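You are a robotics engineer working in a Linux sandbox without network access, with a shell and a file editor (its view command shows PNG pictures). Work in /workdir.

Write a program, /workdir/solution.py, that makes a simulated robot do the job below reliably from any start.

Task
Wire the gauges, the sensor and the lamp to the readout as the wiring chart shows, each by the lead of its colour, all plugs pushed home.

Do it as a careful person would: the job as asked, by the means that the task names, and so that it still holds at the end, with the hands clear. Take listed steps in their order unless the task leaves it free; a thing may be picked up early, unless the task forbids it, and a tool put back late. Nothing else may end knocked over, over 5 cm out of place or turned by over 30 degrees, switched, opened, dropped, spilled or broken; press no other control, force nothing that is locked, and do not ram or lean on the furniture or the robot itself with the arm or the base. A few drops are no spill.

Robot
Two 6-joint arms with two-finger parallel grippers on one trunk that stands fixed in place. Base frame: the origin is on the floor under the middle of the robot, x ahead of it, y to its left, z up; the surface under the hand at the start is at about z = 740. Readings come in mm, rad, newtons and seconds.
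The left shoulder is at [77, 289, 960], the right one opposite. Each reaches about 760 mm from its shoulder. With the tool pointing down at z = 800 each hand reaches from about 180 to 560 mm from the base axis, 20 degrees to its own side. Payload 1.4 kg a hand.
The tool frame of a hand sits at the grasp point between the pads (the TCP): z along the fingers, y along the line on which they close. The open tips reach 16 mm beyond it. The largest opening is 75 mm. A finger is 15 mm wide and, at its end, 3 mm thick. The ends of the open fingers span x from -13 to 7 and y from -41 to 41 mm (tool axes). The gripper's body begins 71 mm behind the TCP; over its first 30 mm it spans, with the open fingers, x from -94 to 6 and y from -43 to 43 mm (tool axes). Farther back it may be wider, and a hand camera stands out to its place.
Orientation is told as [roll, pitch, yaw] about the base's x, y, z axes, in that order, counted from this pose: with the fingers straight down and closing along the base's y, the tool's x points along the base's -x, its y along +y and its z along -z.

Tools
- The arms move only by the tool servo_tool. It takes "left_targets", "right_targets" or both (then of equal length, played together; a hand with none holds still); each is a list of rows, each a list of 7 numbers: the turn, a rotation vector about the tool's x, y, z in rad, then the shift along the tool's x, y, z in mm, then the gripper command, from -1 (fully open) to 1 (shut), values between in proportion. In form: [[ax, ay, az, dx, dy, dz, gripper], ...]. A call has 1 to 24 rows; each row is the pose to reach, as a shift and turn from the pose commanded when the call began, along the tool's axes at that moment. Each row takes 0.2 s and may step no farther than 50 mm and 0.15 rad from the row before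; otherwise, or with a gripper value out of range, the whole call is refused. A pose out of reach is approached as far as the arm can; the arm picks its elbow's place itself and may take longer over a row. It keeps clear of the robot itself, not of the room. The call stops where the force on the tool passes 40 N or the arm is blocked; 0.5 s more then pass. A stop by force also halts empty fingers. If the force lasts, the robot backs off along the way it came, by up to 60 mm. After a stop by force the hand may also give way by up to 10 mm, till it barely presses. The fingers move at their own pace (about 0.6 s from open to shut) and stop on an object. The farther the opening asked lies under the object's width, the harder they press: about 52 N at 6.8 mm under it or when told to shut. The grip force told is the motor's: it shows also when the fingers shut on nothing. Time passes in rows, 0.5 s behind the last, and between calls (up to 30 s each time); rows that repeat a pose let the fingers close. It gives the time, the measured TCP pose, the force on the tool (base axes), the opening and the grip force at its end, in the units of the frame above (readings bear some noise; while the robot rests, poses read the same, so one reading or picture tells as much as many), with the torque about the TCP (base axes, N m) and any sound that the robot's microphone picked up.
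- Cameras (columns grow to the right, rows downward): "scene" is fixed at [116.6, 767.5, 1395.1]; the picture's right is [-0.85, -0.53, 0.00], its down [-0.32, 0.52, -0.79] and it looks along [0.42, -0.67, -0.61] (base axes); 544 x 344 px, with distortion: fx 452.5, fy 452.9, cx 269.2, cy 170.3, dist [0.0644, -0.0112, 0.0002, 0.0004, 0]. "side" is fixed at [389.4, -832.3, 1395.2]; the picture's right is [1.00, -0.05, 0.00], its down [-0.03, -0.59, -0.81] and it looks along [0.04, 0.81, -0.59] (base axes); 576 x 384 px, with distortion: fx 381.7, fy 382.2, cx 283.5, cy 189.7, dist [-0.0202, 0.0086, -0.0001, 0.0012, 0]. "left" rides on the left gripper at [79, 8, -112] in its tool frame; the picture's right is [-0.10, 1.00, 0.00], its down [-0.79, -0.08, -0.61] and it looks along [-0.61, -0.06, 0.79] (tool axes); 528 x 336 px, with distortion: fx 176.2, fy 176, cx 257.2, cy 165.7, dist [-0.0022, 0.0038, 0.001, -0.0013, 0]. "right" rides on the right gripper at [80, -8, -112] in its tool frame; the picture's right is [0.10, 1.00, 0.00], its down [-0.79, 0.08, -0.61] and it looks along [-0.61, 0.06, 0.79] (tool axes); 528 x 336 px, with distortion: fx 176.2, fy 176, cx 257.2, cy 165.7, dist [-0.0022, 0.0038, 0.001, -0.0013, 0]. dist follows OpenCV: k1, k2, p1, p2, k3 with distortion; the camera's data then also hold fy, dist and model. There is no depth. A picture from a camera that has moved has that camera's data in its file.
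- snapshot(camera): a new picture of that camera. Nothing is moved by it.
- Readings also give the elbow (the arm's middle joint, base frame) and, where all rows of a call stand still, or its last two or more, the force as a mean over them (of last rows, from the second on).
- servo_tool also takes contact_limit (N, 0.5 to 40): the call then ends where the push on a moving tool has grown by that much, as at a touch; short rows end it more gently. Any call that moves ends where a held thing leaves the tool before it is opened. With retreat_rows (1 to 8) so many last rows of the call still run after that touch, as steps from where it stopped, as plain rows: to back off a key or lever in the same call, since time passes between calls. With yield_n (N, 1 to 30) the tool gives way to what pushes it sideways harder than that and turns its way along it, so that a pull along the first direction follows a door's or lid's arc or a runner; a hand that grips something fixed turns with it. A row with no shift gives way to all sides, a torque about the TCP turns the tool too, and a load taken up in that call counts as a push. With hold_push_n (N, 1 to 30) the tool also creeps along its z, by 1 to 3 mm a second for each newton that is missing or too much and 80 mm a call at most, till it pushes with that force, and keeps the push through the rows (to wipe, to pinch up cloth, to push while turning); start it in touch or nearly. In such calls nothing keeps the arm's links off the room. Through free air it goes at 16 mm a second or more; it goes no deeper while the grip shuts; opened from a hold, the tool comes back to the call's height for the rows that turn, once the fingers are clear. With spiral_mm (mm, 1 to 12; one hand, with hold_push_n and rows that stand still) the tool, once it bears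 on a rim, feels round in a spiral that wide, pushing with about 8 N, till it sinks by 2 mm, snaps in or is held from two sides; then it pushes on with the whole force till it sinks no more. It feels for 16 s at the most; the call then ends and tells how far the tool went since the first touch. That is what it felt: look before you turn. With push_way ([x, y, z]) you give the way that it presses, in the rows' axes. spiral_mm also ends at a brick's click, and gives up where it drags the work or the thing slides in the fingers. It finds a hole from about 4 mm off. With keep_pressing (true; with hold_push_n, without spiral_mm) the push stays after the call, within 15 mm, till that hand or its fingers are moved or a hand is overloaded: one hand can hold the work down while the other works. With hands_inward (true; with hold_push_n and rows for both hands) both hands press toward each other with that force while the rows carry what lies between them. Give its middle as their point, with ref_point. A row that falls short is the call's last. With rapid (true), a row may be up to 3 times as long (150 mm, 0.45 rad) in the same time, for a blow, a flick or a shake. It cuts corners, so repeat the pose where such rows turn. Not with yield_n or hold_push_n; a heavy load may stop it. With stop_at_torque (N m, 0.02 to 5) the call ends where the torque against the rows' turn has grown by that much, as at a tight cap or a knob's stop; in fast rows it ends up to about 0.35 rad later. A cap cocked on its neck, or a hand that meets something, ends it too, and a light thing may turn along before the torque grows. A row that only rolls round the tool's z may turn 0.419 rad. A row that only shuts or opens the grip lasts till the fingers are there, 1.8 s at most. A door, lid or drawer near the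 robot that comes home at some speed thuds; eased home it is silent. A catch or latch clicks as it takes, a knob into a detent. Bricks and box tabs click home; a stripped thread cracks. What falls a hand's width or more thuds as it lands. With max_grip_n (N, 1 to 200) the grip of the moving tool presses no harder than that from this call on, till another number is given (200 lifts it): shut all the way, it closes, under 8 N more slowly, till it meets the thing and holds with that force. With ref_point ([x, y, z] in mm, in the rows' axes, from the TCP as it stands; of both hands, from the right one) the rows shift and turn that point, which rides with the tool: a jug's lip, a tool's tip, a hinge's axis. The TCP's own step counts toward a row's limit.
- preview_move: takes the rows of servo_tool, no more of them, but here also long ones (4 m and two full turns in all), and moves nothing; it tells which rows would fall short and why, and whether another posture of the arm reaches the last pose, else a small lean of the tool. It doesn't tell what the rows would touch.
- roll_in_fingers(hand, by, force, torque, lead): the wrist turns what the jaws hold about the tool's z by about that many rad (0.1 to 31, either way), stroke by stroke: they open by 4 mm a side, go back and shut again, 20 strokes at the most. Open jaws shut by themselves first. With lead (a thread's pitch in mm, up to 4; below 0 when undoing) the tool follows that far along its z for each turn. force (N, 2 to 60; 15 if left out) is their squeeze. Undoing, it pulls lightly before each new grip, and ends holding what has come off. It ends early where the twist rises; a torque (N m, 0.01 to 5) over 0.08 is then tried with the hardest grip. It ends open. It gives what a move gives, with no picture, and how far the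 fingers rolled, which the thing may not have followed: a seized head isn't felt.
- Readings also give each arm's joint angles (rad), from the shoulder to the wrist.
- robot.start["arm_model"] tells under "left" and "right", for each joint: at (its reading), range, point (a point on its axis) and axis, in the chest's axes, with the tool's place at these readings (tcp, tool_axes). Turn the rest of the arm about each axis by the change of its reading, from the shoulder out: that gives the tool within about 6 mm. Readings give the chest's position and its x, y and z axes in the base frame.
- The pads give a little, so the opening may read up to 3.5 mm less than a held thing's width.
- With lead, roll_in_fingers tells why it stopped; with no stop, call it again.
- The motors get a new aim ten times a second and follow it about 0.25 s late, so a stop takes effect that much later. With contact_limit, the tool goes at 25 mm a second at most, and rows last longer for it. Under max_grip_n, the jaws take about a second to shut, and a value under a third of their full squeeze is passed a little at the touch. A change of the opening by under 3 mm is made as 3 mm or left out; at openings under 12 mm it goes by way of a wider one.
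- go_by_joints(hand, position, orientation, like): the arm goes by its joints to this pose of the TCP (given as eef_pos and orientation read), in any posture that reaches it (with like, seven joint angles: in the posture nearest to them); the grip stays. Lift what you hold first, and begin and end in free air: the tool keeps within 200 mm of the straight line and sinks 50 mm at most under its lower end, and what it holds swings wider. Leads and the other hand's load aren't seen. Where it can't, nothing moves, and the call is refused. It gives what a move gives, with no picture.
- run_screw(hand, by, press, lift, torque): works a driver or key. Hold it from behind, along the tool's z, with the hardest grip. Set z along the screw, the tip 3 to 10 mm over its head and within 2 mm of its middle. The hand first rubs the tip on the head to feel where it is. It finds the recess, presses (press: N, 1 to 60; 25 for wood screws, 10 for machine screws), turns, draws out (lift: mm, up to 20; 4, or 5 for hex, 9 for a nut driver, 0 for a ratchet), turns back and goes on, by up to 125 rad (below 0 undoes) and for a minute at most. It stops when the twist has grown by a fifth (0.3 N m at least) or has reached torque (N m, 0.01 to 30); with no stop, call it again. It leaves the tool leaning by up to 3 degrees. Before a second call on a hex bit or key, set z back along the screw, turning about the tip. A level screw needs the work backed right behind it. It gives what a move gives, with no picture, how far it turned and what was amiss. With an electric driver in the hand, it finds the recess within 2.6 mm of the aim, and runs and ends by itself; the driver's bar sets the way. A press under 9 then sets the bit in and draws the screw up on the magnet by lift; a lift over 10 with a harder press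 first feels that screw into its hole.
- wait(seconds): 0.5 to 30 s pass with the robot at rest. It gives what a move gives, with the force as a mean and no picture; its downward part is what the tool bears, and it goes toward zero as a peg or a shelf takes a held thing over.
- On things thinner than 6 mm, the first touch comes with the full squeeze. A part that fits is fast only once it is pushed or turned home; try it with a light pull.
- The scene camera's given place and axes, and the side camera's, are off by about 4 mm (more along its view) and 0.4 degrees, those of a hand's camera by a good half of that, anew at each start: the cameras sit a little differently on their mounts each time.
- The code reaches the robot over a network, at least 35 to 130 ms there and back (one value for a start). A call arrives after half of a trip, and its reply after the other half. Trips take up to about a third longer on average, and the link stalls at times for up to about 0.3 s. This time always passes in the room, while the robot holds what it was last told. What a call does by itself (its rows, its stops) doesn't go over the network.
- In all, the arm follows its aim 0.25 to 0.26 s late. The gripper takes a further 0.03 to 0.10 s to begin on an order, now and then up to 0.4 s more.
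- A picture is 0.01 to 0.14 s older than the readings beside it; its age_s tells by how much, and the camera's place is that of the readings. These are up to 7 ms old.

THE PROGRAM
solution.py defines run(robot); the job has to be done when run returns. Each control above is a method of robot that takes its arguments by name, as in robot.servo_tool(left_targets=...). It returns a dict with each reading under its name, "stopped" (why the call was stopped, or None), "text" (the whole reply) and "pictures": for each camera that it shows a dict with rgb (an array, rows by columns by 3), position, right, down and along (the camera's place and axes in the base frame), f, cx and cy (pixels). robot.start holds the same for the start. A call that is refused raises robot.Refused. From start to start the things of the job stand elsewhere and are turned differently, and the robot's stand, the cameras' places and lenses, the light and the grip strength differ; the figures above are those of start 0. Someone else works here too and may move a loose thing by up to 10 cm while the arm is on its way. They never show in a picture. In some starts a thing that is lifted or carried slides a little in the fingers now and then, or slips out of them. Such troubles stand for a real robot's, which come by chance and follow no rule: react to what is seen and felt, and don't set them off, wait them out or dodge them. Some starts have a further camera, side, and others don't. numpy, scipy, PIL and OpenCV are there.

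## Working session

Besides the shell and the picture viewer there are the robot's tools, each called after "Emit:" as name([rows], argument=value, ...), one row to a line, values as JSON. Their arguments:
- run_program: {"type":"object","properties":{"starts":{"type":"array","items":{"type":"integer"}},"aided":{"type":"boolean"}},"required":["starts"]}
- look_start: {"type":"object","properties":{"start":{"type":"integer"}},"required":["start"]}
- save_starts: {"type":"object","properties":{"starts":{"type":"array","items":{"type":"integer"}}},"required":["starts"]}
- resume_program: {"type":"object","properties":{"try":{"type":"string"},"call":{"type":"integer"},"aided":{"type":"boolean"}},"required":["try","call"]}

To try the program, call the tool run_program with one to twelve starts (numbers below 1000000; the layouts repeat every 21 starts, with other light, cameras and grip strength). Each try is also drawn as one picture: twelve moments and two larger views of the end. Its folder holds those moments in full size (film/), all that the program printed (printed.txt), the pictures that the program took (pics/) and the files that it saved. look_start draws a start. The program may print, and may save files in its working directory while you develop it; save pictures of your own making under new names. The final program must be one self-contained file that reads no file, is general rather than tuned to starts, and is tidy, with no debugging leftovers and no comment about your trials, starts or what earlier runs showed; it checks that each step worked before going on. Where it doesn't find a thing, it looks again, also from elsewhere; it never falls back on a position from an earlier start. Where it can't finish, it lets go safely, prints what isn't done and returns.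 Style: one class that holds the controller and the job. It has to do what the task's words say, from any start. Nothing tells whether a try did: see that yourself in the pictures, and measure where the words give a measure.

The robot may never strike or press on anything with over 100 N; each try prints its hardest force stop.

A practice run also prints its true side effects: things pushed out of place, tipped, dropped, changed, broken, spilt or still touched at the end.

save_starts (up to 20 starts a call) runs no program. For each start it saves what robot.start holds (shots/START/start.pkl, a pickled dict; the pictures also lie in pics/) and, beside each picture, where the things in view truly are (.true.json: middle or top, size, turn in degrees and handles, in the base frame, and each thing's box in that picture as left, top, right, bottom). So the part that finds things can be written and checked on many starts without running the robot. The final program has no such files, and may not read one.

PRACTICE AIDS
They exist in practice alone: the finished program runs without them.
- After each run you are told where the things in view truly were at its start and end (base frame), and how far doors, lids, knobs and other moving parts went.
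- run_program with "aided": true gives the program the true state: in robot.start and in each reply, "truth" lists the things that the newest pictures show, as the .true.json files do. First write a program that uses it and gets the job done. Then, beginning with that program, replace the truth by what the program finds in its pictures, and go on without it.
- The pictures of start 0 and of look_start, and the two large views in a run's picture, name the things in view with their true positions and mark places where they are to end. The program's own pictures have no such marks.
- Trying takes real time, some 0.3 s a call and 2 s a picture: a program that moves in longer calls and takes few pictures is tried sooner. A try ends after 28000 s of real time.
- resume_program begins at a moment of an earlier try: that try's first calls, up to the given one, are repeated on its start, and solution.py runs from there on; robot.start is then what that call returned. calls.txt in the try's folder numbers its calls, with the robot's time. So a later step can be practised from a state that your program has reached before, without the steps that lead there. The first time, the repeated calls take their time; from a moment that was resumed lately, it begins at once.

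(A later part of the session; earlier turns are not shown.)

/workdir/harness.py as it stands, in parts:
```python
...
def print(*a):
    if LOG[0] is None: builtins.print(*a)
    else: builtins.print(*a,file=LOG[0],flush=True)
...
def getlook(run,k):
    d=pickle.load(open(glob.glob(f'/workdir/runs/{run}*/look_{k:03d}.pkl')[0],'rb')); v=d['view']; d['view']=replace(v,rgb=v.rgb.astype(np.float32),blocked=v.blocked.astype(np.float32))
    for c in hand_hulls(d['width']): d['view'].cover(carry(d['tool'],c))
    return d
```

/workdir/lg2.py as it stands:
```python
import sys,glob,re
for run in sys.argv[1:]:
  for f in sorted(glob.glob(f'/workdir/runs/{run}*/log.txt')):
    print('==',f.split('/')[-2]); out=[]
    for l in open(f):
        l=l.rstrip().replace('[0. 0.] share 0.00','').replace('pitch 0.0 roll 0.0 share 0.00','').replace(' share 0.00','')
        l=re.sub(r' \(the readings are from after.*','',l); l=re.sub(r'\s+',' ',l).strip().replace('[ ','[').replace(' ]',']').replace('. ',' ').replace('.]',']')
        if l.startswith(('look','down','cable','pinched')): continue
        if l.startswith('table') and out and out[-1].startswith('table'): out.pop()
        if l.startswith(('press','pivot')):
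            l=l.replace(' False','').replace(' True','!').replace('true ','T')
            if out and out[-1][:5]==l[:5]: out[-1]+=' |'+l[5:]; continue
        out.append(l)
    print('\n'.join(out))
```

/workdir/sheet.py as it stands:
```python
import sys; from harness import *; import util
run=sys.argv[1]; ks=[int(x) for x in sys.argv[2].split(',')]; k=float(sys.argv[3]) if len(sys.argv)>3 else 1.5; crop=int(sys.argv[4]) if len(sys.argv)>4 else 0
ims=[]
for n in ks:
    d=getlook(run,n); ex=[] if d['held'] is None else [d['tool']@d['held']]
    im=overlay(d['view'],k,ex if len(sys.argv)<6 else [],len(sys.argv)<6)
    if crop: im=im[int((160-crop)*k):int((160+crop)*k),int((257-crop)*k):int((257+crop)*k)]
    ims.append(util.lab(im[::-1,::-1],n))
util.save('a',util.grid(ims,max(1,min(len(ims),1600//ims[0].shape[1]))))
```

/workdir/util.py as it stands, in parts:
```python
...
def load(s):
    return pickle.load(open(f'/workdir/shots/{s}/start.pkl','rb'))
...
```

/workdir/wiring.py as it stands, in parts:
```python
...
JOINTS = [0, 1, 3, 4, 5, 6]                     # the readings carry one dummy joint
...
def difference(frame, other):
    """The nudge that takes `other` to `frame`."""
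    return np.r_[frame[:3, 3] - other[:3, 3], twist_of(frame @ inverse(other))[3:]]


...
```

```bash
cd /workdir; python lg2.py 031_start9 | grep -vE "^(check|grip|MARK|WATCH)" | cut -c1-330
```

```text
== 031_start9
survey 3 0.96 [61 261] h-99; 0.56 [141 254] h-105;
PICK [61 261] h-99 (35, 0)
held 7 w 15.0 [-5.3 17.7] a-55 T-e [-0.4 1.1 -7.2] tilt 90/90
socket micrometer heading -0 lean 0
press 6 [1.5 10.2 0.9] F [-2 0 -7] T[1 14 3] 89
lined True [-5.8 16.2] a-56 T-e [1.5 6.4 3.4] tilt 89/89
press 6 [-0.7 1.3 4] F [2 1 -6] T[0 5 7] 89 | 10 [-0.5 1.7 7.4] F [8 0 -5] T[0 5 11] 90 | 14 [0.8 2.8 8.7] F [1 0 -13] T[0 5 13] 90
SOUND 38 heard: snap
press 18 [0.2 2.7 12.8] F [12 0 -10]! T[0 5 17] 90 | 20 [1 3.4 12.6] F [8 0 -16] T[0 5 17] 89 | 6 [-0.9 1.3 13.9] F [3 2 -6] T[0 5 17] 89 | 0 [-1.2 0.2 14.1] F [-0 0 -1] T[0 5 17] 89
survey 10 0.71 [126 232] h3;
PICK [126 232] h3 (47, 0)
held 14 w 15.0 [-2.5 16.3] a-43 T-e [0.9 2.5 1.2] tilt 90/90
socket 3 heading 60 lean 0
via 53
press 6 [-1.5 9.9 4.2] F [-1 -1 -6] T[-8 9 1] 1
lined True [-0.5 12.5] a-43 T-e [-5 -0.1 2.3] tilt 1/0
press 6 [0.6 0.2 7.6] F [-1 -1 -6] T[-6 -0 9] 1 | 10 [0.7 0.4 9.6] F [-2 1 -10] T[-7 0 11] 1
SOUND 77 heard: snap
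press 14 [0.2 0.3 13.9] F [0 -0 -12]! T[-6 -0 15] 1 | 20 [2.6 0.9 13.7] F [-2 -0 -22] T[-6 -0 15] 1 | 6 [0.8 0.5 13.8] F [-1 1 -7] T[-6 -0 15] 2 | 0 [0.8 1 13.2] F [-2 2 -2] T[-7 0 15] 2
survey 17 0.93 [-20 188] h-138; 0.71 [-53 232] h-114;
PICK [-53 232] h-114 (15, 0)
STOP 93 stopped in row 1 (left hand): the force on the tool passed its limit at 40 N
held 21 w 15.0 [-5.6 13.8] a-74 T-e [0.7 1.8 -6] tilt 90/89
REST [100 340] h-4
survey 23 0.97 [10 263] h-99; 0.92 [100 339] h-9;
PICK [10 263] h-99 (25, 0)
held 27 w 15.0 [-5.9 14.9] a-65 T-e [0.8 2.3 -4.9] tilt 90/90
REST [120 380] h-14
survey 29 0.95 [121 432] h30; 0.93 [120 379] h-21;
PICK [120 379] h-21 (40, 0)
held 33 w 15.0 [-3.6 17.8] a-48 T-e [-0.3 3.8 -0.2] tilt 90/88
socket height gauge heading -0 lean 0
press 6 [1.7 8.7 1.3] F [2 1 -7] T[1 13 3] 88
lined True [-3.2 16.4] a-51 T-e [0.8 6 2.8] tilt 88/90
press 6 [-0.6 0.6 3.6] F [4 -0 -5] T[-1 5 7] 89 | 10 [-0.5 0.7 6.6] F [8 -0 -5] T[0 5 10] 89 | 14 [0.6 1.6 8.1] F [4 -1 -12] T[0 5 12] 89 | 18 [1.3 1.6 8.5] F [7 -0 -14] T[-1 5 13] 89
SOUND 150 heard: snap
press 22 [1.4 1.7 11] F [15 1 -10]! T[-1 5 16] 89 | 20 [1.4 1.9 12.6] F [8 0 -15] T[0 5 17] 89 | 6 [-0.9 0.8 13.6] F [3 -1 -4] T[-1 5 17] 89 | 0 [-1.3 0.9 14.3] F [-2 -1 1] T[-1 5 17] 89
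survey 36 0.96 [92 285] h90;
PICK [92 285] h90 (47, 0)
held 40 w 15.0 [-4.2 16.5] a-27 T-e [-0.8 -4.3 2.3] tilt 75/74
socket 2 heading 25 lean 0
via 39
press 6 [-4.5 11.9 3.1] F [1 1 -3] T[-7 15 2] 12
lined False [-4.5 12.5] a-43 T-e [-2 2.9 2.1] tilt 13/0
socket 2 heading 75 lean 0
via 24
press 6 [1.1 10.5 0.6] F [-2 2 -7] T[-2 8 2] 14
lined True [-4.6 11.6] a-43 T-e [-2 -2 3.2] tilt 14/0
press 6 [0.8 2.1 0.6] F [-0 0 -8] T[-1 -1 2] 14 | 6 [3.1 0.3 -0.5] F [-1 0 -4] T[0 -2 2] 14 | 6 [-4.1 0.6 -0.1] F [1 -1 -4] T[-4 -1 2] 14 | 6 [1.2 1.9 -0.1] F [-2 -1 -7] T[-1 -1 2] 14 | 6 [-2.1 -1.7 0.7] F [-1 0 -8] T[-3 -3 2] 14 | 6 [-1.5 2.6 -0] F [-1 0 -5] T[-4 0 2] 14 | 6 [2.4 -2.1 0.5] F [0 1 -7] T[-0 -5 2] 14 | 6 [6.1 -0.1
socket 2 heading 75 lean 0
via 28
press 6 [0.8 8.7 -0.1] F [-1 0 -7] T[-4 5 3] 18
lined True [-3.9 12.3] a-43 T-e [-4.8 -2.4 3.3] tilt 18/1
press 6 [-0.1 -0.3 -0.2] F [-2 -1 -6] T[-4 -3 3] 18 | 6 [3.8 0.2 0.2] F [-3 -0 -8] T[-1 -4 3] 18 | 6 [-1.5 1.4 0.1] F [-2 -0 -6] T[-6 -2 3] 18 | 6 [2.2 2.9 0.4] F [-1 0 -7] T[-3 -0 3] 19 | 6 [-0.4 -1.8 -0.1] F [-1 -0 -6] T[-5 -5 3] 18 | 6 [-1.2 2.8 0] F [-1 1 -7] T[-5 -1 3] 18 | 6 [2.3 -2 0.3] F [-6 0 -11] T[-3 -5 3] 18 | 6 [5.9
Trying again: the yellow plug did not go home.
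REST [100 320] h38
survey 48 0.94 [92 275] h96;
PICK [92 275] h96 (25, 0)
held 52 w 15.3 [-5.7 14.9] a-50 T-e [-2.4 -2.5 1.5] tilt 73/75
REST [100 320] h38
survey 54 0.90 [85 297] h93;
PICK [85 297] h93 (47, 0)
held 58 w 15.0 [-3.3 17.3] a-33 T-e [-0.4 -3.6 5.2] tilt 80/80
socket 2 heading 35 lean 0
via 55
press 6 [0.2 8.7 2.7] F [-4 -1 -9] T[-5 11 1] 7
lined False [-4.3 13.5] a-41 T-e [-4.6 2.6 2.5] tilt 7/0
socket 2 heading 70 lean 0
via 1
press 6 [0.6 9.7 -0.1] F [1 1 -5] T[-4 7 1] 7
lined True [-4.3 13.5] a-41 T-e [-4.2 -1.9 2.2] tilt 7/0
press 6 [0.5 0.8 0.4] F [-2 0 -8] T[-5 -1 1] 8 | 6 [3.1 0.8 -0.2] F [2 0 -5] T[-1 -2 1] 7 | 6 [-4.3 1.2 4.2] F [-2 1 -7] T[-9 -1 5] 7 | 10 [-4.4 1.3 7.1] F [1 1 -10] T[-9 -1 8] 6 | 14 [-2.5 2 7.4] F [-1 1 -16] T[-9 -1 9] 7 | 18 [-3.2 1.4 7.8] F [-0 1 -20] T[-8 -1 9] 5
SOUND 422 heard: snap
press 22 [-3.2 1.4 13.4] F [5 -0 -17]! T[-7 -1 15] 3 | 20 [-2.3 1.7 13.4] F [1 -1 -21] T[-8 -0 15] 5 | 6 [-2.8 1.4 13.2] F [-0 0 -6] T[-8 -0 14] 5 | 0 [-2.2 1.6 12.6] F [-1 1 -2] T[-8 -1 14] 5
survey 63
survey 64 0.77 [307 -226] h60;
survey 65 0.91 [379 -260] h63;
PINCH [307 -226] h60 at [280 -286] h60 (30, 0)
held 67 w 2.1
REST [-20 -360] h66
survey 69
survey 70
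survey 71 0.89 [-35 -370] h69; 0.75 [3 -412] h36;
PICK [-35 -370] h69 (40, 0)
Trying again: the black plug is not where it was.
survey 73
survey 74
survey 75 0.89 [-34 -369] h69; 0.77 [4 -412] h36;
PICK [-34 -369] h69 (40, 0)
held 79 w 15.0 [-3.7 14.8] a-50 T-e [-2.8 -2.7 3.8] tilt 66/89
socket sensor heading -0 lean 0
press 6 [0.9 7.9 3.2] F [-2 -1 -9] T[3 14 4] 82
lined True [-6 9.4] a-41 T-e [2.8 3.2 4.6] tilt 82/90
press 6 [1.5 -0.6 -0.2] F [-2 -0 -8] T[3 5 4] 82 | 6 [3.3 -0.9 -0.5] F [-1 1 -6] T[6 5 4] 82 | 6 [-3.3 -0.9 0.3] F [-5 -1 -11] T[-2 5 4] 82 | 6 [3.3 0.9 -0.2] F [-0 1 -6] T[5 7 4] 81 | 6 [-0.1 -3 -0.5] F [-2 -0 -8] T[2 3 4] 82 | 6 [-0.2 1.9 -0.3] F [-0 0 -7] T[2 8 4] 81 | 6 [1.6 -3 -0.1] F [-1 1 -6] T[4 3 4] 82 | 6 [6.2 -1.7 -0.
SOUND 555 heard: snap
press 30 [-1 -3 8.3] F [1 -1 -29]! T[-2 5 12] 84 | 20 [-2.5 -2.8 8.5] F [-2 0 -23] T[-2 5 12] 84 | 6 [-4.8 -1.3 8.2] F [1 1 -6] T[-2 5 12] 84 | 0 [-5.4 1.7 7.2] F [4 2 3] T[-2 5 12] 84 | -2 [-5.6 1 6.8] F [-2 -0 -1] T[-2 5 11] 85 | -5 [-6.4 2.8 5.8] F [4 1 7] T[-3 5 10] 84
SOUND 561 heard: pop
press -10 [21.6 -8.2 -26.9] F [0 -0 -0] T[21 -4 -23] 76
STOP 562 stopped in row 2 (right hand): the force on the tool passed its limit at 40 N
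socket sensor heading -0 lean 0
press 6 [-0.4 9.8 2.3] F [-0 -1 -5] T[4 16 5] 71
lined True [-6.3 6.3] a-53 T-e [6.4 3.8 5.2] tilt 71/90
press 6 [1.9 -1.9 0.3] F [-2 1 -7] T[6 5 5] 71 | 6 [4.5 -1.5 0.6] F [-0 0 -7] T[9 6 5] 71 | 6 [-3.5 -1.5 0.4] F [-2 -1 -7] T[2 5 5] 72 | 6 [1.5 1.6 0] F [-1 -1 -6] T[6 8 5] 71 | 6 [-0.6 -3.5 -0.3] F [-0 -1 -5] T[4 3 5] 72 | 6 [0.3 0.8 0.3] F [0 0 -6] T[5 7 5] 71 | 6 [1.6 -3.8 -0.1] F [1 1 -4] T[7 3 5] 72 | 6 [8.5 -1.5 -0.1] F [1
socket sensor heading -0 lean 0
press 6 [0.3 9.1 -0] F [2 0 -5] T[5 15 5] 70
lined True [-6.7 6.1] a-54 T-e [6.9 2.8 5.2] tilt 70/89
press 6 [1.5 -1.8 0.3] F [-1 -0 -7] T[6 4 5] 70 | 6 [3.6 -0.8 -0.1] F [1 0 -6] T[9 6 5] 71 | 6 [-2.9 -0.8 -0] F [-2 -1 -7] T[2 5 5] 71 | 6 [2.8 1.5 0.3] F [-2 1 -5] T[8 8 5] 70 | 6 [-1 -4.7 0.4] F [-2 1 -8] T[4 2 5] 70 | 6 [-1.3 2 0.3] F [-1 1 -9] T[3 8 5] 70 | 6 [2.2 -4.2 -0.1] F [-1 -0 -7] T[7 2 5] 71 | 6 [6.3 -1.3 0.1] F [-2 
Trying again: the black plug did not go home.
REST [60 -160] h29
survey 87 0.84 [6 -301] h-66; 0.64 [73 -149] h12;
PICK [73 -149] h12 (40, 0)
held 91 w 15.3 [-5.2 16.7] a-51 T-e [-4.2 3.3 4.4] tilt 64/89
socket sensor heading -0 lean 0
press 6 [0.9 9.2 5.4] F [0 0 -5] T[-4 15 11] 43
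lined False [-2.3 10.4] a-71 T-e [0.6 3 10.3] tilt 43/90
Trying again: there is no room for the right hand at socket sensor.
REST [40 -180] h27
survey 95 0.80 [-3 -300] h-60; 0.79 [45 -173] h-0;
PICK [45 -173] h-0 (40, 0)
Trying again: the black plug is not where it was.
survey 97 0.84 [-2 -299] h-60; 0.62 [45 -173] h6;
PICK [45 -173] h6 (40, 0)
Trying again: the black plug is not where it was.
survey 99
survey 100 0.87 [-3 -302] h-57; 0.57 [46 -176] h12;
PICK [46 -176] h12 (25, 0)
held 104 w 15.0 [-7.6 14.7] a-64 T-e [-5.9 2.7 3.5] tilt 59/89
REST [-20 -400] h-64
survey 106 0.77 [12 -329] h-27;
survey 107
survey 108 0.79 [11 -330] h-24; 0.77 [-27 -396] h-42;
PICK [12 -329] h-27 (15, 0)
held 112 w 15.0 [-8.5 14.9] a-76 T-e [-0.5 5 -1.6] tilt 90/89
REST [-20 -320] h-74
survey 114 0.59 [-21 -320] h-75;
PICK [-21 -320] h-75 (40, 0)
held 118 w 15.0 [-3.8 17.2] a-51 T-e [0.2 6.2 -5.2] tilt 93/89
socket sensor heading -0 lean 0
press 6 [2.6 10.1 2.2] F [-1 0 -7] T[1 16 3] 88
lined True [-2.7 15.1] a-55 T-e [0.9 2.9 4.1] tilt 88/89
press 6 [-0.1 -1.1 2.7] F [-4 -1 -7] T[0 5 6] 89 | 10 [0.1 -1.7 3.6] F [4 -1 -9] T[0 5 8] 89
SOUND 827 heard: snap
press 14 [0.5 -1.7 7] F [6 -1 -11]! T[0 5 11] 90 | 20 [2 -2.6 8] F [5 -2 -17] T[0 5 13] 89 | 6 [-0.5 -0.7 8.9] F [4 -1 -5] T[0 5 13] 89 | 0 [-0.2 -0.3 9.5] F [-2 1 -1] T[0 5 13] 89
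survey 121
survey 122
survey 123 0.80 [-66 -338] h-96;
PICK [-66 -338] h-96 (25, 0)
held 127 w 15.0 [-8.2 15.2] a-68 T-e [1.7 4.7 -3.9] tilt 91/87
REST [-20 -320] h-74
survey 129 0.58 [-15 -321] h-81;
PICK [-15 -321] h-81 (44, 0)
held 133 w 15.0 [-3 15.5] a-51 T-e [-0.1 6.2 -6.4] tilt 95/85
socket TRIG heading -55 lean 0
via 26
press 6 [-4.4 14.2 5] F [-1 -3 -9] T[-1 19 1] 3
lined True [-1.1 10.6] a-50 T-e [5.5 5.4 2] tilt 2/1
press 6 [1.1 -0.8 -0.4] F [-2 -2 -8] T[4 4 2] 0 | 6 [2.9 -0.5 -2] F [-0 1 -4] T[8 4 1] 1 | 6 [-3.5 -0.1 1.9] F [2 -1 -5] T[2 5 4] 1
STOP 900 stopped in row 3 (right hand): the arm was blocked (forearm on something outside); the commanded pose is now the measured one
press 10 [-3.6 -0.2 0.5] F [-6 5 -4] T[3 6 3] 3 | 6 [2.3 2.6 -1.4] F [-3 -0 -8] T[6 8 1] 0 | 6 [-1 -3.3 -1.3] F [-2 -1 -9] T[5 2 1] 1 | 6 [-0.8 2.3 -0.9] F [-2 0 -7] T[3 8 1] 0 | 6 [1.9 -2.6 -1.4] F [-0 1 -6] T[7 2 1] 1 | 6 [7.2 0.4 -0.8] F [-2 1 -7] T[10 6 1] 1 | 6 [-6.4 1.9 -0.6] F [-0 -2 -7] T[0 6 1] 1
socket TRIG heading -45 lean 0
via 40
STOP 951 stopped in row 1 (right hand): the arm was blocked; the commanded pose is now the measured one
press 6 [-0.3 14.7 1.4] F [-0 -1 -8] T[6 22 2] 4
lined True [-0.1 9.5] a-49 T-e [6.5 6.5 3] tilt 2/1
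press 6 [-1.7 8.2 1.5] F [2 1 -10] T[8 18 2] 6
STOP 965 stopped in row 3 (right hand): the arm was blocked (forearm on something outside); the commanded pose is now the measured one
press 10 [-3.4 10.2 -1.8] F [1 -1 -4] T[4 16 1] 4 | 6 [0.8 6.7 4.1] F [-1 1 -13] T[8 18 2] 6
STOP 976 stopped in row 2 (right hand): the arm was blocked; the commanded pose is now the measured one
press 10 [0.6 13.1 -1.6] F [1 0 -5] T[8 18 1] 5
STOP 981 stopped in row 1 (right hand): the arm was blocked (forearm on something outside); the commanded pose is now the measured one
press 6 [-3.3 13.3 -0.2] F [2 0 -10] T[6 20 2] 6 | 6 [-1.5 6.6 3.7] F [2 1 -8] T[6 17 2] 6
STOP 993 stopped in row 2 (right hand): the arm was blocked; the commanded pose is now the measured one
press 10 [-1.9 13.6 -1.8] F [0 -0 -4] T[6 18 1] 5
STOP 999 stopped in row 1 (right hand): the arm was blocked (forearm on something outside); the commanded pose is now the measured one
press 6 [-3.7 14.5 -0.2] F [-0 -1 -10] T[4 21 2] 7 | 6 [-4 7.8 3.7] F [2 1 -9] T[3 18 2] 5
STOP 1012 stopped in row 2 (right hand): the arm was blocked; the commanded pose is now the measured one
press 10 [-5.8 14 -1.8] F [-1 -1 -4] T[1 20 1] 5 | 6 [-0.8 5.9 3.9] F [1 1 -11] T[6 16 2] 7
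STOP 1021 stopped in row 2 (right hand): the arm was blocked; the commanded pose is now the measured one
press 10 [-2.4 10.9 -1.7] F [1 2 -6] T[5 16 1] 5 | 6 [4.3 4.7 3.7] F [-2 1 -13] T[10 16 2] 5
STOP 1032 stopped in row 2 (right hand): the arm was blocked (forearm on something outside); the commanded pose is now the measured one
press 10 [3.8 11.5 -1.9] F [-1 -1 -4] T[11 16 1] 4 | 6 [-5.1 4.2 2.5] F [6 2 -10] T[8 14 2] 5
STOP 1041 stopped in row 3 (right hand): the arm was blocked (forearm on something outside); the commanded pose is now the measured one
press 10 [-6.1 2.9 -0.3] F [3 2 -7] T[5 11 1] 4
socket TRIG heading -45 lean 0
via 44
STOP 1050 stopped in row 1 (right hand): the arm was blocked; the commanded pose is now the measured one
press 6 [0.2 15.6 -2.1] F [-0 -0 -8] T[6 21 2] 4
lined True [-1.3 11.3] a-48 T-e [4.1 5.4 3.3] tilt 2/0
press 6 [-1.7 2.6 0.6] F [1 0 -8] T[5 11 1] 5 | 6 [0.3 -3.3 5.1] F [2 -0 -5] T[5 8 1] 5
STOP 1072 stopped in row 2 (right hand): the arm was blocked (forearm on something outside); the commanded pose is now the measured one
press 10 [-1.6 -0.1 0.4] F [-1 -8 -6] T[4 6 2] 5
STOP 1077 stopped in row 1 (right hand): the arm was blocked (forearm on something outside); the commanded pose is now the measured one
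press 6 [-2.7 4.6 2.2] F [3 -2 -8] T[4 12 1] 5
STOP 1081 stopped in row 3 (right hand): the arm was blocked; the commanded pose is now the measured one
press 10 [-2.1 10.3 -1] F [0 -1 -4] T[3 16 1] 4 | 6 [-0.9 4.7 1] F [-1 3 -8] T[4 13 2] 5 | 6 [-5.9 -10.5 3.7] F [4 -0 -6] T[1 1 -0] 6
STOP 1098 stopped in row 3 (right hand): the arm was blocked (forearm on something outside); the commanded pose is now the measured one
press 10 [-8.2 -5.8 0.4] F [0 -2 -6] T[-1 -0 2] 6
STOP 1099 stopped in row 1 (right hand): the arm was blocked (forearm on something outside); the commanded pose is now the measured one
press 6 [-3.3 7.4 5.6] F [-2 -1 -13] T[2 16 2] 6
STOP 1109 stopped in row 2 (right hand): the arm was blocked; the commanded pose is now the measured one
press 10 [-3 14.4 -0.5] F [0 -1 -4] T[2 19 1] 5 | 6 [-1.6 4 1.3] F [-0 1 -10] T[3 13 2] 6
STOP 1118 stopped in row 3 (right hand): the arm was blocked; the commanded pose is now the measured one
press 10 [-4 7.3 -0.4] F [-0 -0 -4] T[1 14 1] 5 | 6 [4 1.6 1.2] F [-3 -1 -11] T[8 11 2] 5 | 6 [-6.7 -6.5 4.9] F [7 2 -6] T[4 5 1] 5
STOP 1136 stopped in row 2 (right hand): the arm was blocked (forearm on something outside); the commanded pose is now the measured one
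press 10 [-7.8 -1.2 1] F [4 0 -4] T[2 6 1] 3
Trying again: the black plug did not go home.
REST [0 -200] h-47
survey 141 0.88 [1 -200] h-48;
PICK [1 -200] h-48 (47, 0)
held 145 w 15.0 [-3.7 17.5] a-44 T-e [1.5 5.7 -5.8] tilt 90/89
socket TRIG heading -50 lean 0
via 40
press 6 [-1.8 8.3 7.1] F [-4 -0 -9] T[-1 14 2] 1
lined True [0.8 11.9] a-43 T-e [2.6 5.9 2.9] tilt 1/0
press 6 [0.5 -0.1 3.4] F [-2 -1 -6] T[2 6 5] 0 | 10 [0.6 -0.3 5.1] F [-2 0 -11] T[2 6 7] 1
SOUND 1177 heard: snap
STOP 1177 stopped in row 3 (right hand): the arm was blocked; the commanded pose is now the measured one
press 14 [-1 -0.1 7.8] F [1 -1 1]! T[3 6 10] 2 | 20 [0.8 -0.4 8.7] F [-1 1 -20] T[2 6 11] 1 | 6 [-0.2 -0.2 9.1] F [1 -1 -5] T[2 6 11] 0 | 0 [-0.2 -0.6 8.1] F [0 -2 -2] T[2 6 11] 1
survey 148 0.95 [73 -317] h84;
PICK [73 -317] h84 (40, 0)
STOP 1193 stopped in row 1 (right hand): the force on the tool passed its limit at 40 N
held 152 w 15.3 [-2.9 17.3] a-50 T-e [1.7 -4.4 8.8] tilt 88/90
socket ring gauge heading -0 lean 0
press 6 [2.8 6.6 -4.2] F [-1 -1 -7] T[4 12 3] 90
lined True [-5.6 20.8] a-48 T-e [0.9 3.5 3.9] tilt 90/90
press 6 [-0.2 -0.3 6.6] F [4 0 -3] T[0 5 10] 90 | 10 [0.1 -0.6 8.6] F [-1 0 -8] T[0 6 12] 91 | 14 [0.7 -1.3 10.5] F [4 -0 -10] T[0 5 14] 91
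SOUND 1217 heard: snap
press 18 [1 -1.8 13.1] F [3 0 -15]! T[0 5 17] 91 | 20 [1.8 -2.9 13.5] F [-1 0 -19] T[0 5 17] 90 | 6 [-0.1 -0.9 13.7] F [-3 0 -8] T[0 5 17] 90 | 0 [-0 1.3 13] F [-1 -1 -2] T[0 5 17] 90
survey 155 0.96 [76 -254] h-60;
PICK [76 -254] h-60 (25, 0)
held 159 w 15.0 [-6.9 16] a-66 T-e [0.1 5.6 -4.8] tilt 90/90
REST [80 -280] h-37
survey 161 0.94 [79 -276] h-60;
PICK [79 -276] h-60 (47, 0)
held 165 w 15.0 [-3.2 16.7] a-43 T-e [0.8 5.5 -9] tilt 90/89
socket 1 heading 150 lean 0
via -1
press 6 [-0.2 10.4 6.8] F [1 2 -6] T[-2 3 1] 1
lined False [2.2 11.8] a-46 T-e [2.3 -6 2.8] tilt 2/0
Trying again: there is no room for the right hand at socket 1.
REST [80 -280] h-37
survey 169 0.96 [78 -254] h-39;
PICK [78 -254] h-39 (47, 0)
held 173 w 15.0 [-3.7 15.6] a-44 T-e [-0.8 5.7 -3.1] tilt 90/89
socket 1 heading 150 lean 0
via -2
press 6 [-0.9 9.5 3.6] F [-1 -0 -7] T[-3 3 1] 1
lined True [-1.4 12.8] a-42 T-e [-0.3 -6.2 2.9] tilt 1/0
press 6 [-0.1 0.1 3.5] F [-1 -3 -4] T[0 -6 5] 1 | 10 [-0.8 0.5 8.3] F [2 0 -6] T[1 -6 9] 1 | 14 [-0.1 -0.1 9.5] F [-0 -0 -12] T[0 -6 11] 1
SOUND 1308 heard: snap
press 18 [0 0.2 14.1] F [2 1 -14]! T[0 -6 15] 1 | 20 [2.7 0.3 14] F [0 0 -18] T[0 -6 15] 0 | 6 [0.5 0.2 13.6] F [1 2 -5] T[0 -6 15] 1 | 0 [1.8 0.7 12.7] F [1 3 0] T[0 -6 15] 0
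Trying again: the right hand cannot reach its goal.
survey 176
survey 177
survey 178
survey 179
survey 180
survey 181
Trying again: no blue plug is found within reach.
survey 182
survey 183
survey 184
survey 185
survey 186
survey 187
Trying again: no blue plug is found within reach.
survey 188
survey 189
survey 190
survey 191
survey 192
survey 193
Trying again: no blue plug is found within reach.
survey 194
survey 195
survey 196
survey 197
survey 198
survey 199
Trying again: no blue plug is found within reach.
survey 200
survey 201
survey 202
survey 203
survey 204
survey 205
Trying again: no blue plug is found within reach.
survey 206
survey 207
survey 208
survey 209
survey 210
survey 211
Trying again: no blue plug is found within reach.
survey 212
survey 213
survey 214
survey 215
survey 216
survey 217
Trying again: no blue plug is found within reach.
survey 218 0.62 [138 -107] h-18;
survey 219 0.57 [126 -86] h-114;
PICK [126 -86] h-114 (40, 180)
Trying again: the orange plug is not where it was.
survey 221 0.57 [145 -94] h141;
survey 222 0.56 [125 -87] h-114;
PICK [125 -87] h-114 (40, 180)
Trying again: there is no room round the orange plug.
survey 224 0.56 [125 -87] h-111;
survey 225
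survey 226 0.65 [143 -98] h6; 0.62 [140 -127] h-93;
PICK [125 -87] h-111 (40, 180)
Trying again: the orange plug is not where it was.
survey 228 0.56 [126 -86] h-114;
survey 229
survey 230 0.65 [143 -98] h6; 0.59 [141 -127] h-93;
PICK [126 -86] h-114 (40, 180)
Trying again: there is no room round the orange plug.
survey 232
survey 233 0.62 [143 -98] h6; 0.58 [140 -128] h-96;
PINCH [143 -98] h6 at [81 -84] h-54 (8, 50)
Trying again: the orange lead is not where it was.
survey 236
survey 237 0.58 [155 -102] h-15; 0.56 [140 -127] h-96;
Trying again: no orange plug is found within reach.
survey 238 0.64 [141 -121] h-93; 0.54 [155 -103] h-18;
Trying again: no orange plug is found within reach.
survey 239 0.62 [141 -121] h-96; 0.60 [158 -103] h-15;
Trying again: no orange plug is found within reach.
survey 240
survey 241 0.55 [120 -74] h-102;
survey 242
survey 243 0.57 [125 -86] h-111;
survey 244
survey 245 0.57 [140 -129] h-96; 0.53 [155 -102] h-18;
Trying again: no orange plug is found within reach.
survey 246
survey 247 0.54 [120 -73] h-105;
survey 248
survey 249
survey 250
survey 251 0.61 [141 -120] h-93; 0.52 [155 -102] h-18;
Trying again: no orange plug is found within reach.
Not done: no plug is in at lamp, OUT.
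```

View /workdir/runs/031_start1/film.png

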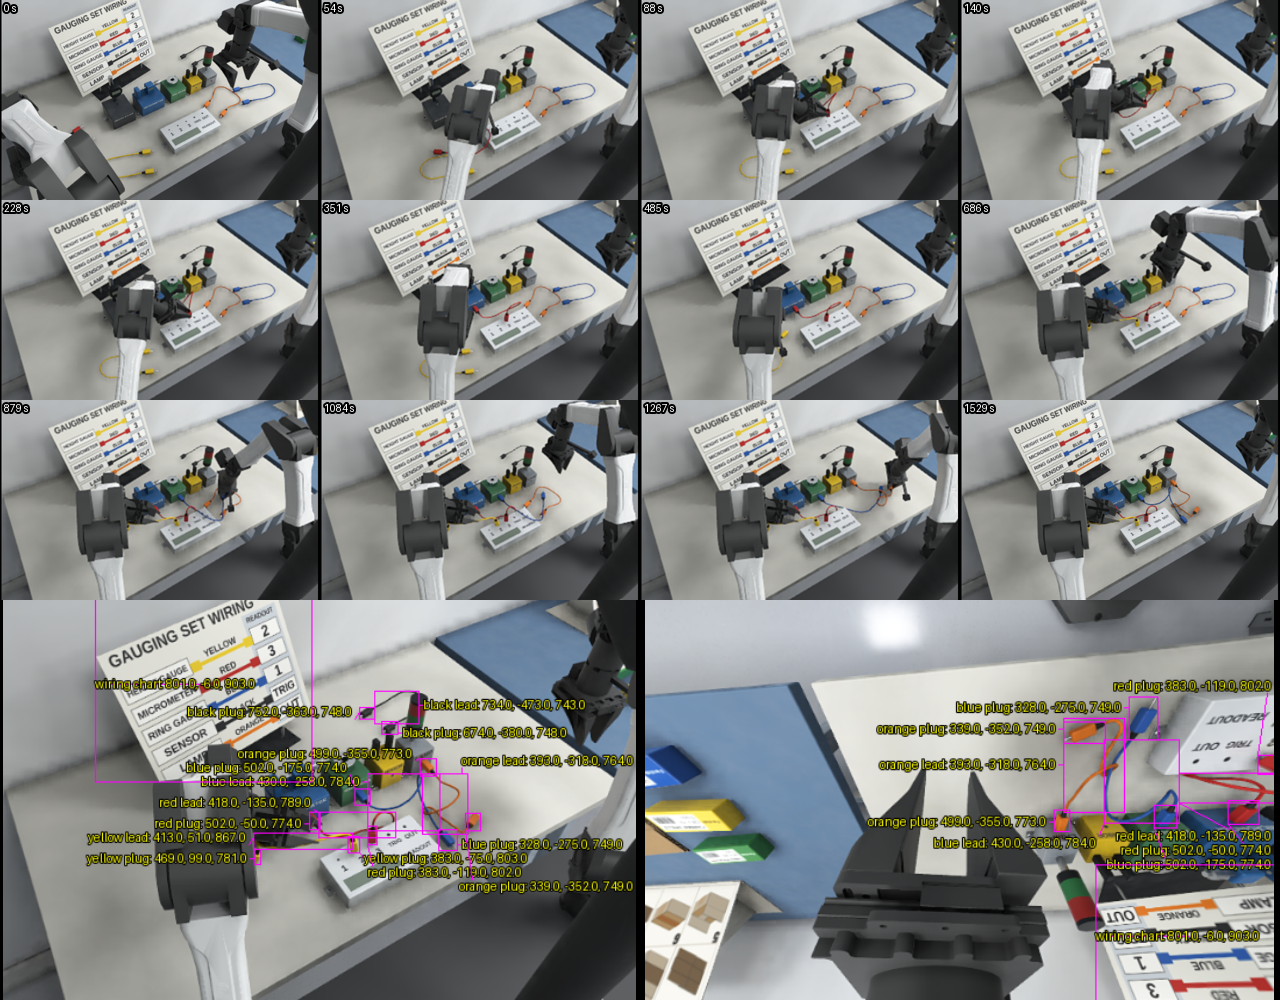

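```bash
cd /workdir; python sheet.py 031_start1 10,15,16,17,18,73,78,79,80 1 0; grep -n -A3 "^ *41[5-9]\|^ *42[0-6]" runs/031_start1/calls.txt | cut -c1-200 | head -30
```

```text
415:415 559.1 s servo_tool
416:416 561.4 s servo_tool
417:417 563.7 s servo_tool
418:418 564.5 s servo_tool
419:419 565.7 s servo_tool
420:420 567.0 s servo_tool
421:421 570.2 s servo_tool
422:422 571.3 s servo_tool
423:423 572.5 s servo_tool
424:424 573.7 s servo_tool
425:425 575.1 s servo_tool
426:426 576.3 s servo_tool
427-427 579.3 s servo_tool
428-428 579.4 s snapshot
429-429 582.8 s servo_tool
```

View /workdir/v/a.png

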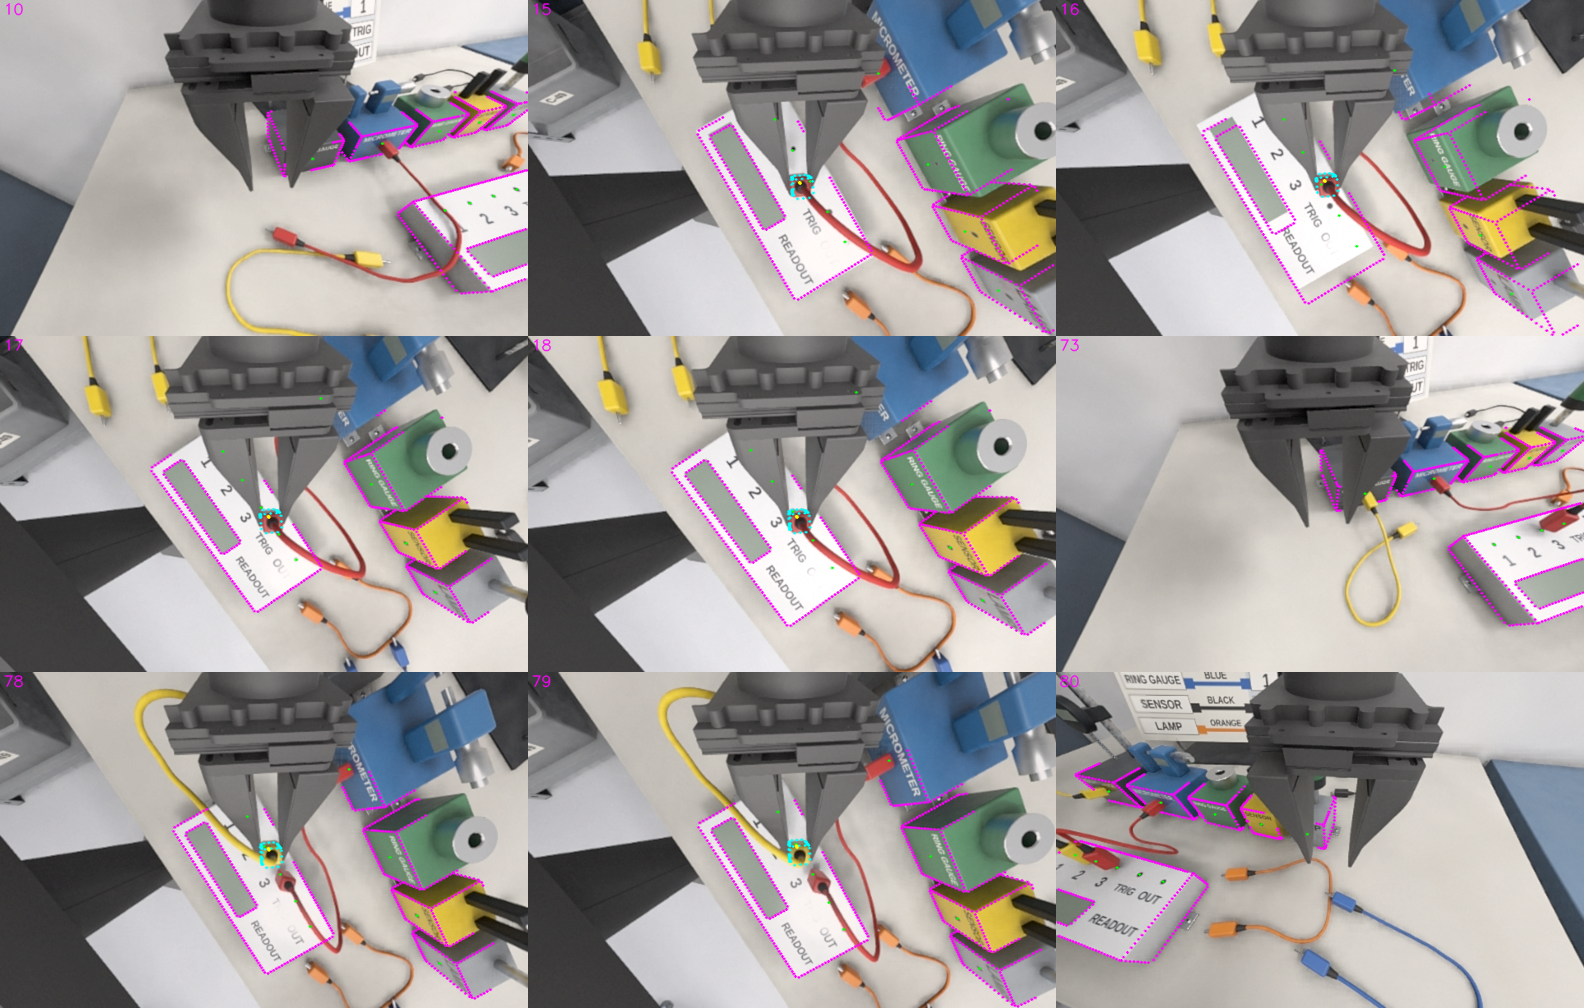

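```bash
cd /workdir; grep -E "look (14|15|16|17|18|19|20|21|27|28|29|30|31|32) " runs/031_start1/log.txt | cut -c1-200; python - <<'EOF'
from harness import *
for k in (14,15,16,17,18,19,20,27,28,29,30,31,32):
    d=getlook('031_start1',k); a=np.degrees(np.array(d['reading']['left_joint angles'])[JOINTS]); e=difference(d['tool'],d['read'])
    print(k,a,'read',d['read'][:3,3],'err',e[:3],np.degrees(e[3:]),np.array(d['reading']['left_ft_force']))
st=pickle.load(open('runs/031_start1/start.pkl','rb')); print(np.degrees(np.array(st['arm_model']['left']['range']))); print(st['arm_model']['left'])
EOF
```

```text
  look 14 left call 53 backing 73 corr [ 0.1 -0.6  0.8] [-0.2 -0.1 -0.1] 
  look 15 left call 58 backing 145 corr [-15.6  10.2 -11. ] [ 2.2 -1.  -0.1] T-e [ 0.8 -4.8  5.9] tilt 3/2
  look 16 left call 60 backing 113 corr [9.4 0.9 2.4] [-0.9 -0.4 -0.5] T-e [ 10.5 -13.5 -10.2] tilt 1/0
  look 17 left call 71 backing 276 corr [ 4.3 -7.7  5.9] [-1.3  0.6  0.6] T-e [ 1.9 -5.5 -1.9] tilt 1/1
  look 18 left call 73 backing 294 corr [ 1.2 -3.6  2.5] [-0.4  0.2  0. ] T-e [ 1.7 -5.2 -2.6] tilt 0/1
  look 19 left call 103 backing 77 corr [-10.1  -0.6  -1.3] [0.3 1.  1. ] T-e [-4.2  7.1 25.1] tilt 2/1
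  look 20 left call 105 backing 296 corr [6.3 0.8 0.3] [-0.  -0.4 -0.1] T-e [ 3.  -4.7  3.8] tilt 2/1
  look 21 left call 117 backing 30 corr [ 0.2  0.5 -1.1] [-0.2 -0.   0.1] T-e [ 2.8 -5.1 10.9] tilt 88/88
  look 27 left call 135 backing 290 corr [-2.2  5.9 -3.5] [-0.  -0.4 -0.2] T-e [ 0.3 -2.8  1.9] tilt 2/2
  look 28 left call 137 backing 295 corr [ 5.3 -3.3  2.6] [-0.4 -0.3  0. ] T-e [ 2.1 -5.1 -2. ] tilt 1/1
  look 29 left call 179 backing 264 corr [ 5.6 -3.9 10.7] [-1.5 -2.3  0.1] T-e [ 2.7 -3.1  6.7] tilt 2/2
  look 30 left call 181 backing 184 corr [-8.3  4.7 -6.7] [ 1.4 -0.1  0. ] T-e [ 2.  -5.4  6.6] tilt 2/1
  look 31 left call 259 backing 130 corr [-9.5  4.  -2.8] [ 1.6  0.2 -0.1] T-e [ 1.1 -1.7  9. ] tilt 4/3
  look 32 left call 261 backing 285 corr [-4.   2.1 -6.8] [ 0.6  1.4 -0.2] T-e [ 1.2 -3.3  2.3] tilt 2/1
14 [ 35.5  42.2 107.4  31.1 138.5  84.2] read [ 64.  283.8  17.2] err [-11.1  -7.2   3.9] [-3.7 -3.6  0.5] [-2.8 -2.1  8.7]
15 [ 35.7  58.3  62.5  53.3  51.5 102.8] read [ 48.3   7.2 109. ] err [-25.8   9.8  -2.2] [-0.5 -3.   0.4] [-1.4  1.5 -0.1]
16 [ 35.2  63.2  56.4  55.8  49.6 103.2] read [56.9  2.6 98.4] err [-17.2  10.2  -0.8] [-1.2 -3.7 -0.1] [-1.8  0.1  0.4]
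17 [35.4 66.6 46.  66.6 48.3 97.1] read [ 51.1   0.6 117. ] err [-12.5   1.6   4.3] [-2.7 -3.   0.7] [ 1.  -0.1 -1.1]
18 [35.3 66.4 50.6 62.5 49.2 96.1] read [48.3  5.4 96.7] err [-12.5   0.3   5.1] [-2.7 -3.   0.6] [-0.5  0.1  0.3]
19 [35.1 64.8 51.3 61.8 49.2 96.1] read [ 51.4   4.9 107.8] err [-20.8   1.1   5.6] [-2.4 -1.8  1.1] [-2.2  1.4 -0.3]
20 [35.2 67.9 50.1 63.7 49.6 95.4] read [45.1 10.1 84.3] err [-10.6   1.    4.9] [-2.7 -3.   0.9] [ 0.2 -0.2 -0.3]
27 [35.2 64.1 51.8 61.3 47.2 95.9] read [ 49.9   1.7 116.3] err [-18.8   6.9   2.1] [-2.1 -2.3  0.8] [-1.7  0.1  0. ]
28 [35.3 67.  51.1 61.8 47.  96.9] read [45.4  2.5 95.1] err [-11.6   2.2   4.7] [-2.7 -3.1  0.8] [-2.   1.5 -0.3]
29 [35.3 74.7 33.6 76.5 46.8 89.3] read [ 44.3   3.2 105.2] err [-4.7 -2.3 15. ] [-4.4 -5.1  0.9] [ 2.4 -0.2 -1. ]
30 [35.5 75.  38.4 72.7 47.  89.6] read [38.1  5.7 81. ] err [-13.3   3.    6.4] [-2.7 -4.4  0.8] [-2.4  1.1  0.4]
31 [35.2 76.4 31.9 79.6 47.5 89.1] read [39.4  8.7 96.6] err [-13.3   1.3  10.9] [-3.1 -4.3  0.8] [-0.6  0.5 -0.2]
32 [35.  78.  31.4 76.3 45.8 89.2] read [46.4  3.5 87.9] err [-16.5   3.3   4.7] [-2.5 -3.1  0.6] [0.3 0.4 0.3]
[[-148.  173.]
 [ -88.  118.]
 [   0.    0.]
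 [   2.  175.]
 [ -88.   88.]
 [   2.  178.]
 [-118.  118.]]
{'at': [-0.24627, 0.11292, 0.0, 1.7462, 1.27863, 1.57987, -0.24278], 'range': [[-2.58309, 3.01942], [-1.53589, 2.05949], [0.0, 0.0], [0.03491, 3.05433], [-1.53589, 1.53589], [0.03491, 3.10669], [-2.05949, 2.05949]], 'point': [[60.0, 300.0, -40.9], [79.4, 304.9, 0.0], [79.4, 304.9, 0.0], [108.3, 312.1, 262.3], [352.6, 373.5, 250.2], [391.2, 383.2, 176.3], [352.9, 374.0, 140.9]], 'axis': [[0.0, 0.0, -1.0], [-0.2438, 0.9698, 0.0], [0.0, 0.0, 0.0], [-0.2438, 0.9698, 0.0], [-0.2438, 0.9698, 0.0], [0.9698, 0.2438, 0.0038], [-0.0014, -0.0098, 1.0]], 'slides': [False, False, False, False, False, False, False], 'tcp': [309.1, 375.1, 9.8], 'tool_axes': [[-1.0, -0.0034, -0.0015], [-0.0034, 0.9999, 0.0098], [0.0014, 0.0098, -1.0]]}
```

```bash
cd /workdir; cat > t50.py <<'EOF'
import sys; from harness import *
for run in sys.argv[1:]:
    out=[]; R={}
    for f in sorted(glob.glob(f'runs/{run}*/look_*.pkl')):
        d=pickle.load(open(f,'rb')); h=d['hand']; r=d['reading']
        rot=Rotation.from_euler('xyz',r[h+'_orientation']).as_matrix()*(-1,1,-1)
        cam=rot.T@(np.array(d['raw']['position'])-r[h+'_eef_pos'])
        R.setdefault(h,[]).append((int(f[-7:-4]),cam,d['raw'].get('age_s')))
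    for h in R:
        C=np.array([c for _,c,_ in R[h]]); m=np.median(C,0); dev=np.linalg.norm(C-m,axis=1)
        print(run,h,m,'pct',np.percentile(dev,[50,75,90,97,100]),[(k,round(x,1),a) for (k,_,a),x in zip(R[h],dev) if x>2.5][:25])
EOF
python t50.py 031_start1 031_start9 029_start12 029_start2 | sed 's/np.float64//g' | cut -c1-700
```

```text
031_start1 left [  79.3    8.1 -111.2] pct [0.6 1.  1.2 1.6 2.9] [(15, (2.9), 0.124)]
031_start1 right [  79.2   -7.3 -112. ] pct [0.5 0.7 0.9 1.2 1.4] []
031_start9 left [  79.6    7.7 -111.3] pct [0.6 0.8 0.9 1.1 1.2] []
031_start9 right [  79.1   -8.  -112. ] pct [0.4 0.6 0.8 0.9 1.2] []
029_start12 left [  80.3    7.5 -111.3] pct [0.6 0.8 1.  1.4 1.9] []
029_start12 right [  79.8   -7.8 -112.4] pct [0.7 0.8 1.1 1.3 1.4] []
029_start2 left [  79.5    7.6 -111.3] pct [0.5 0.7 0.8 1.  1.2] []
029_start2 right [  79.3   -8.1 -112.1] pct [0.5 0.8 0.9 1.2 1.4] []
```

```bash
cd /workdir; python sheet.py 031_start1 15,16,19,20,29,31 1.5 0; python - <<'EOF'
from harness import *
for k in (15,16,17,18,19,20,29,30,31,32):
    d=getlook('031_start1',k); P=d['tool']@d['held']; T=[t for t in d['truth'] if t[0].startswith('red')]
    print(k,'age',d['raw']['age_s'],'t',d['reading']['t'],'est',P[:3,3],'byread',(d['read']@d['held'])[:3,3],[(t[1],t[2],t[3]) for t in T if t[1][0]<100])
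EOF
sed -n 56,61p runs/031_start1/calls.txt; sed -n 98,106p runs/031_start1/calls.txt
```

```text
15 age 0.124 t 83.7 est [17.8  6.6 91.9] byread [42.8 -3.  94.2] [(array([22.,  4., 85.]), 66.0, 3)]
16 age 0.112 t 85.7 est [35.2  3.3 82.9] byread [51.5 -6.6 83.8] [(array([ 43., -12.,  92.]), 67.0, 1)]
17 age 0.124 t 97.1 est [ 33.1  -7.6 107. ] byread [ 44.7  -8.5 102.6] [(array([ 37., -12., 108.]), 62.0, 1)]
18 age 0.108 t 99.2 est [30.4 -3.9 87.3] byread [42.  -3.5 82.1] [(array([34., -8., 89.]), 61.0, 0)]
19 age 0.128 t 141.0 est [ 25.8  -2.8 105.2] byread [46.2 -3.4 99.5] [(array([22.,  4., 79.]), 61.0, 2)]
20 age 0.124 t 142.8 est [29.5  2.9 80.9] byread [39.5  2.4 75.9] [(array([32., -2., 76.]), 61.0, 2)]
29 age 0.107 t 236.8 est [ 36.7  -3.9 111.6] byread [40.6 -0.8 96.6] [(array([ 38.,  -8., 104.]), 88.0, 2)]
30 age 0.125 t 239.0 est [21.8  4.6 78.7] byread [34.3  2.  72.3] [(array([25.,  0., 71.]), 87.0, 2)]
31 age 0.116 t 308.7 est [22.4  5.5 95.1] byread [34.7  4.9 84.3] [(array([23.,  4., 85.]), 86.0, 4)]
32 age 0.106 t 310.6 est [26.1  1.8 80.4] byread [41.9 -0.9 75.7] [(array([28., -1., 77.]), 86.0, 2)]
56 82.7 s servo_tool
57 83.7 s servo_tool
58 83.8 s snapshot
59 85.7 s servo_tool
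60 85.8 s snapshot
61 87.6 s servo_tool
98 131.9 s servo_tool
99 136.5 s servo_tool
100 137.6 s servo_tool
101 139.8 s servo_tool
102 141.0 s servo_tool
103 141.1 s snapshot
104 142.8 s servo_tool
105 142.9 s snapshot
106 144.9 s servo_tool
```

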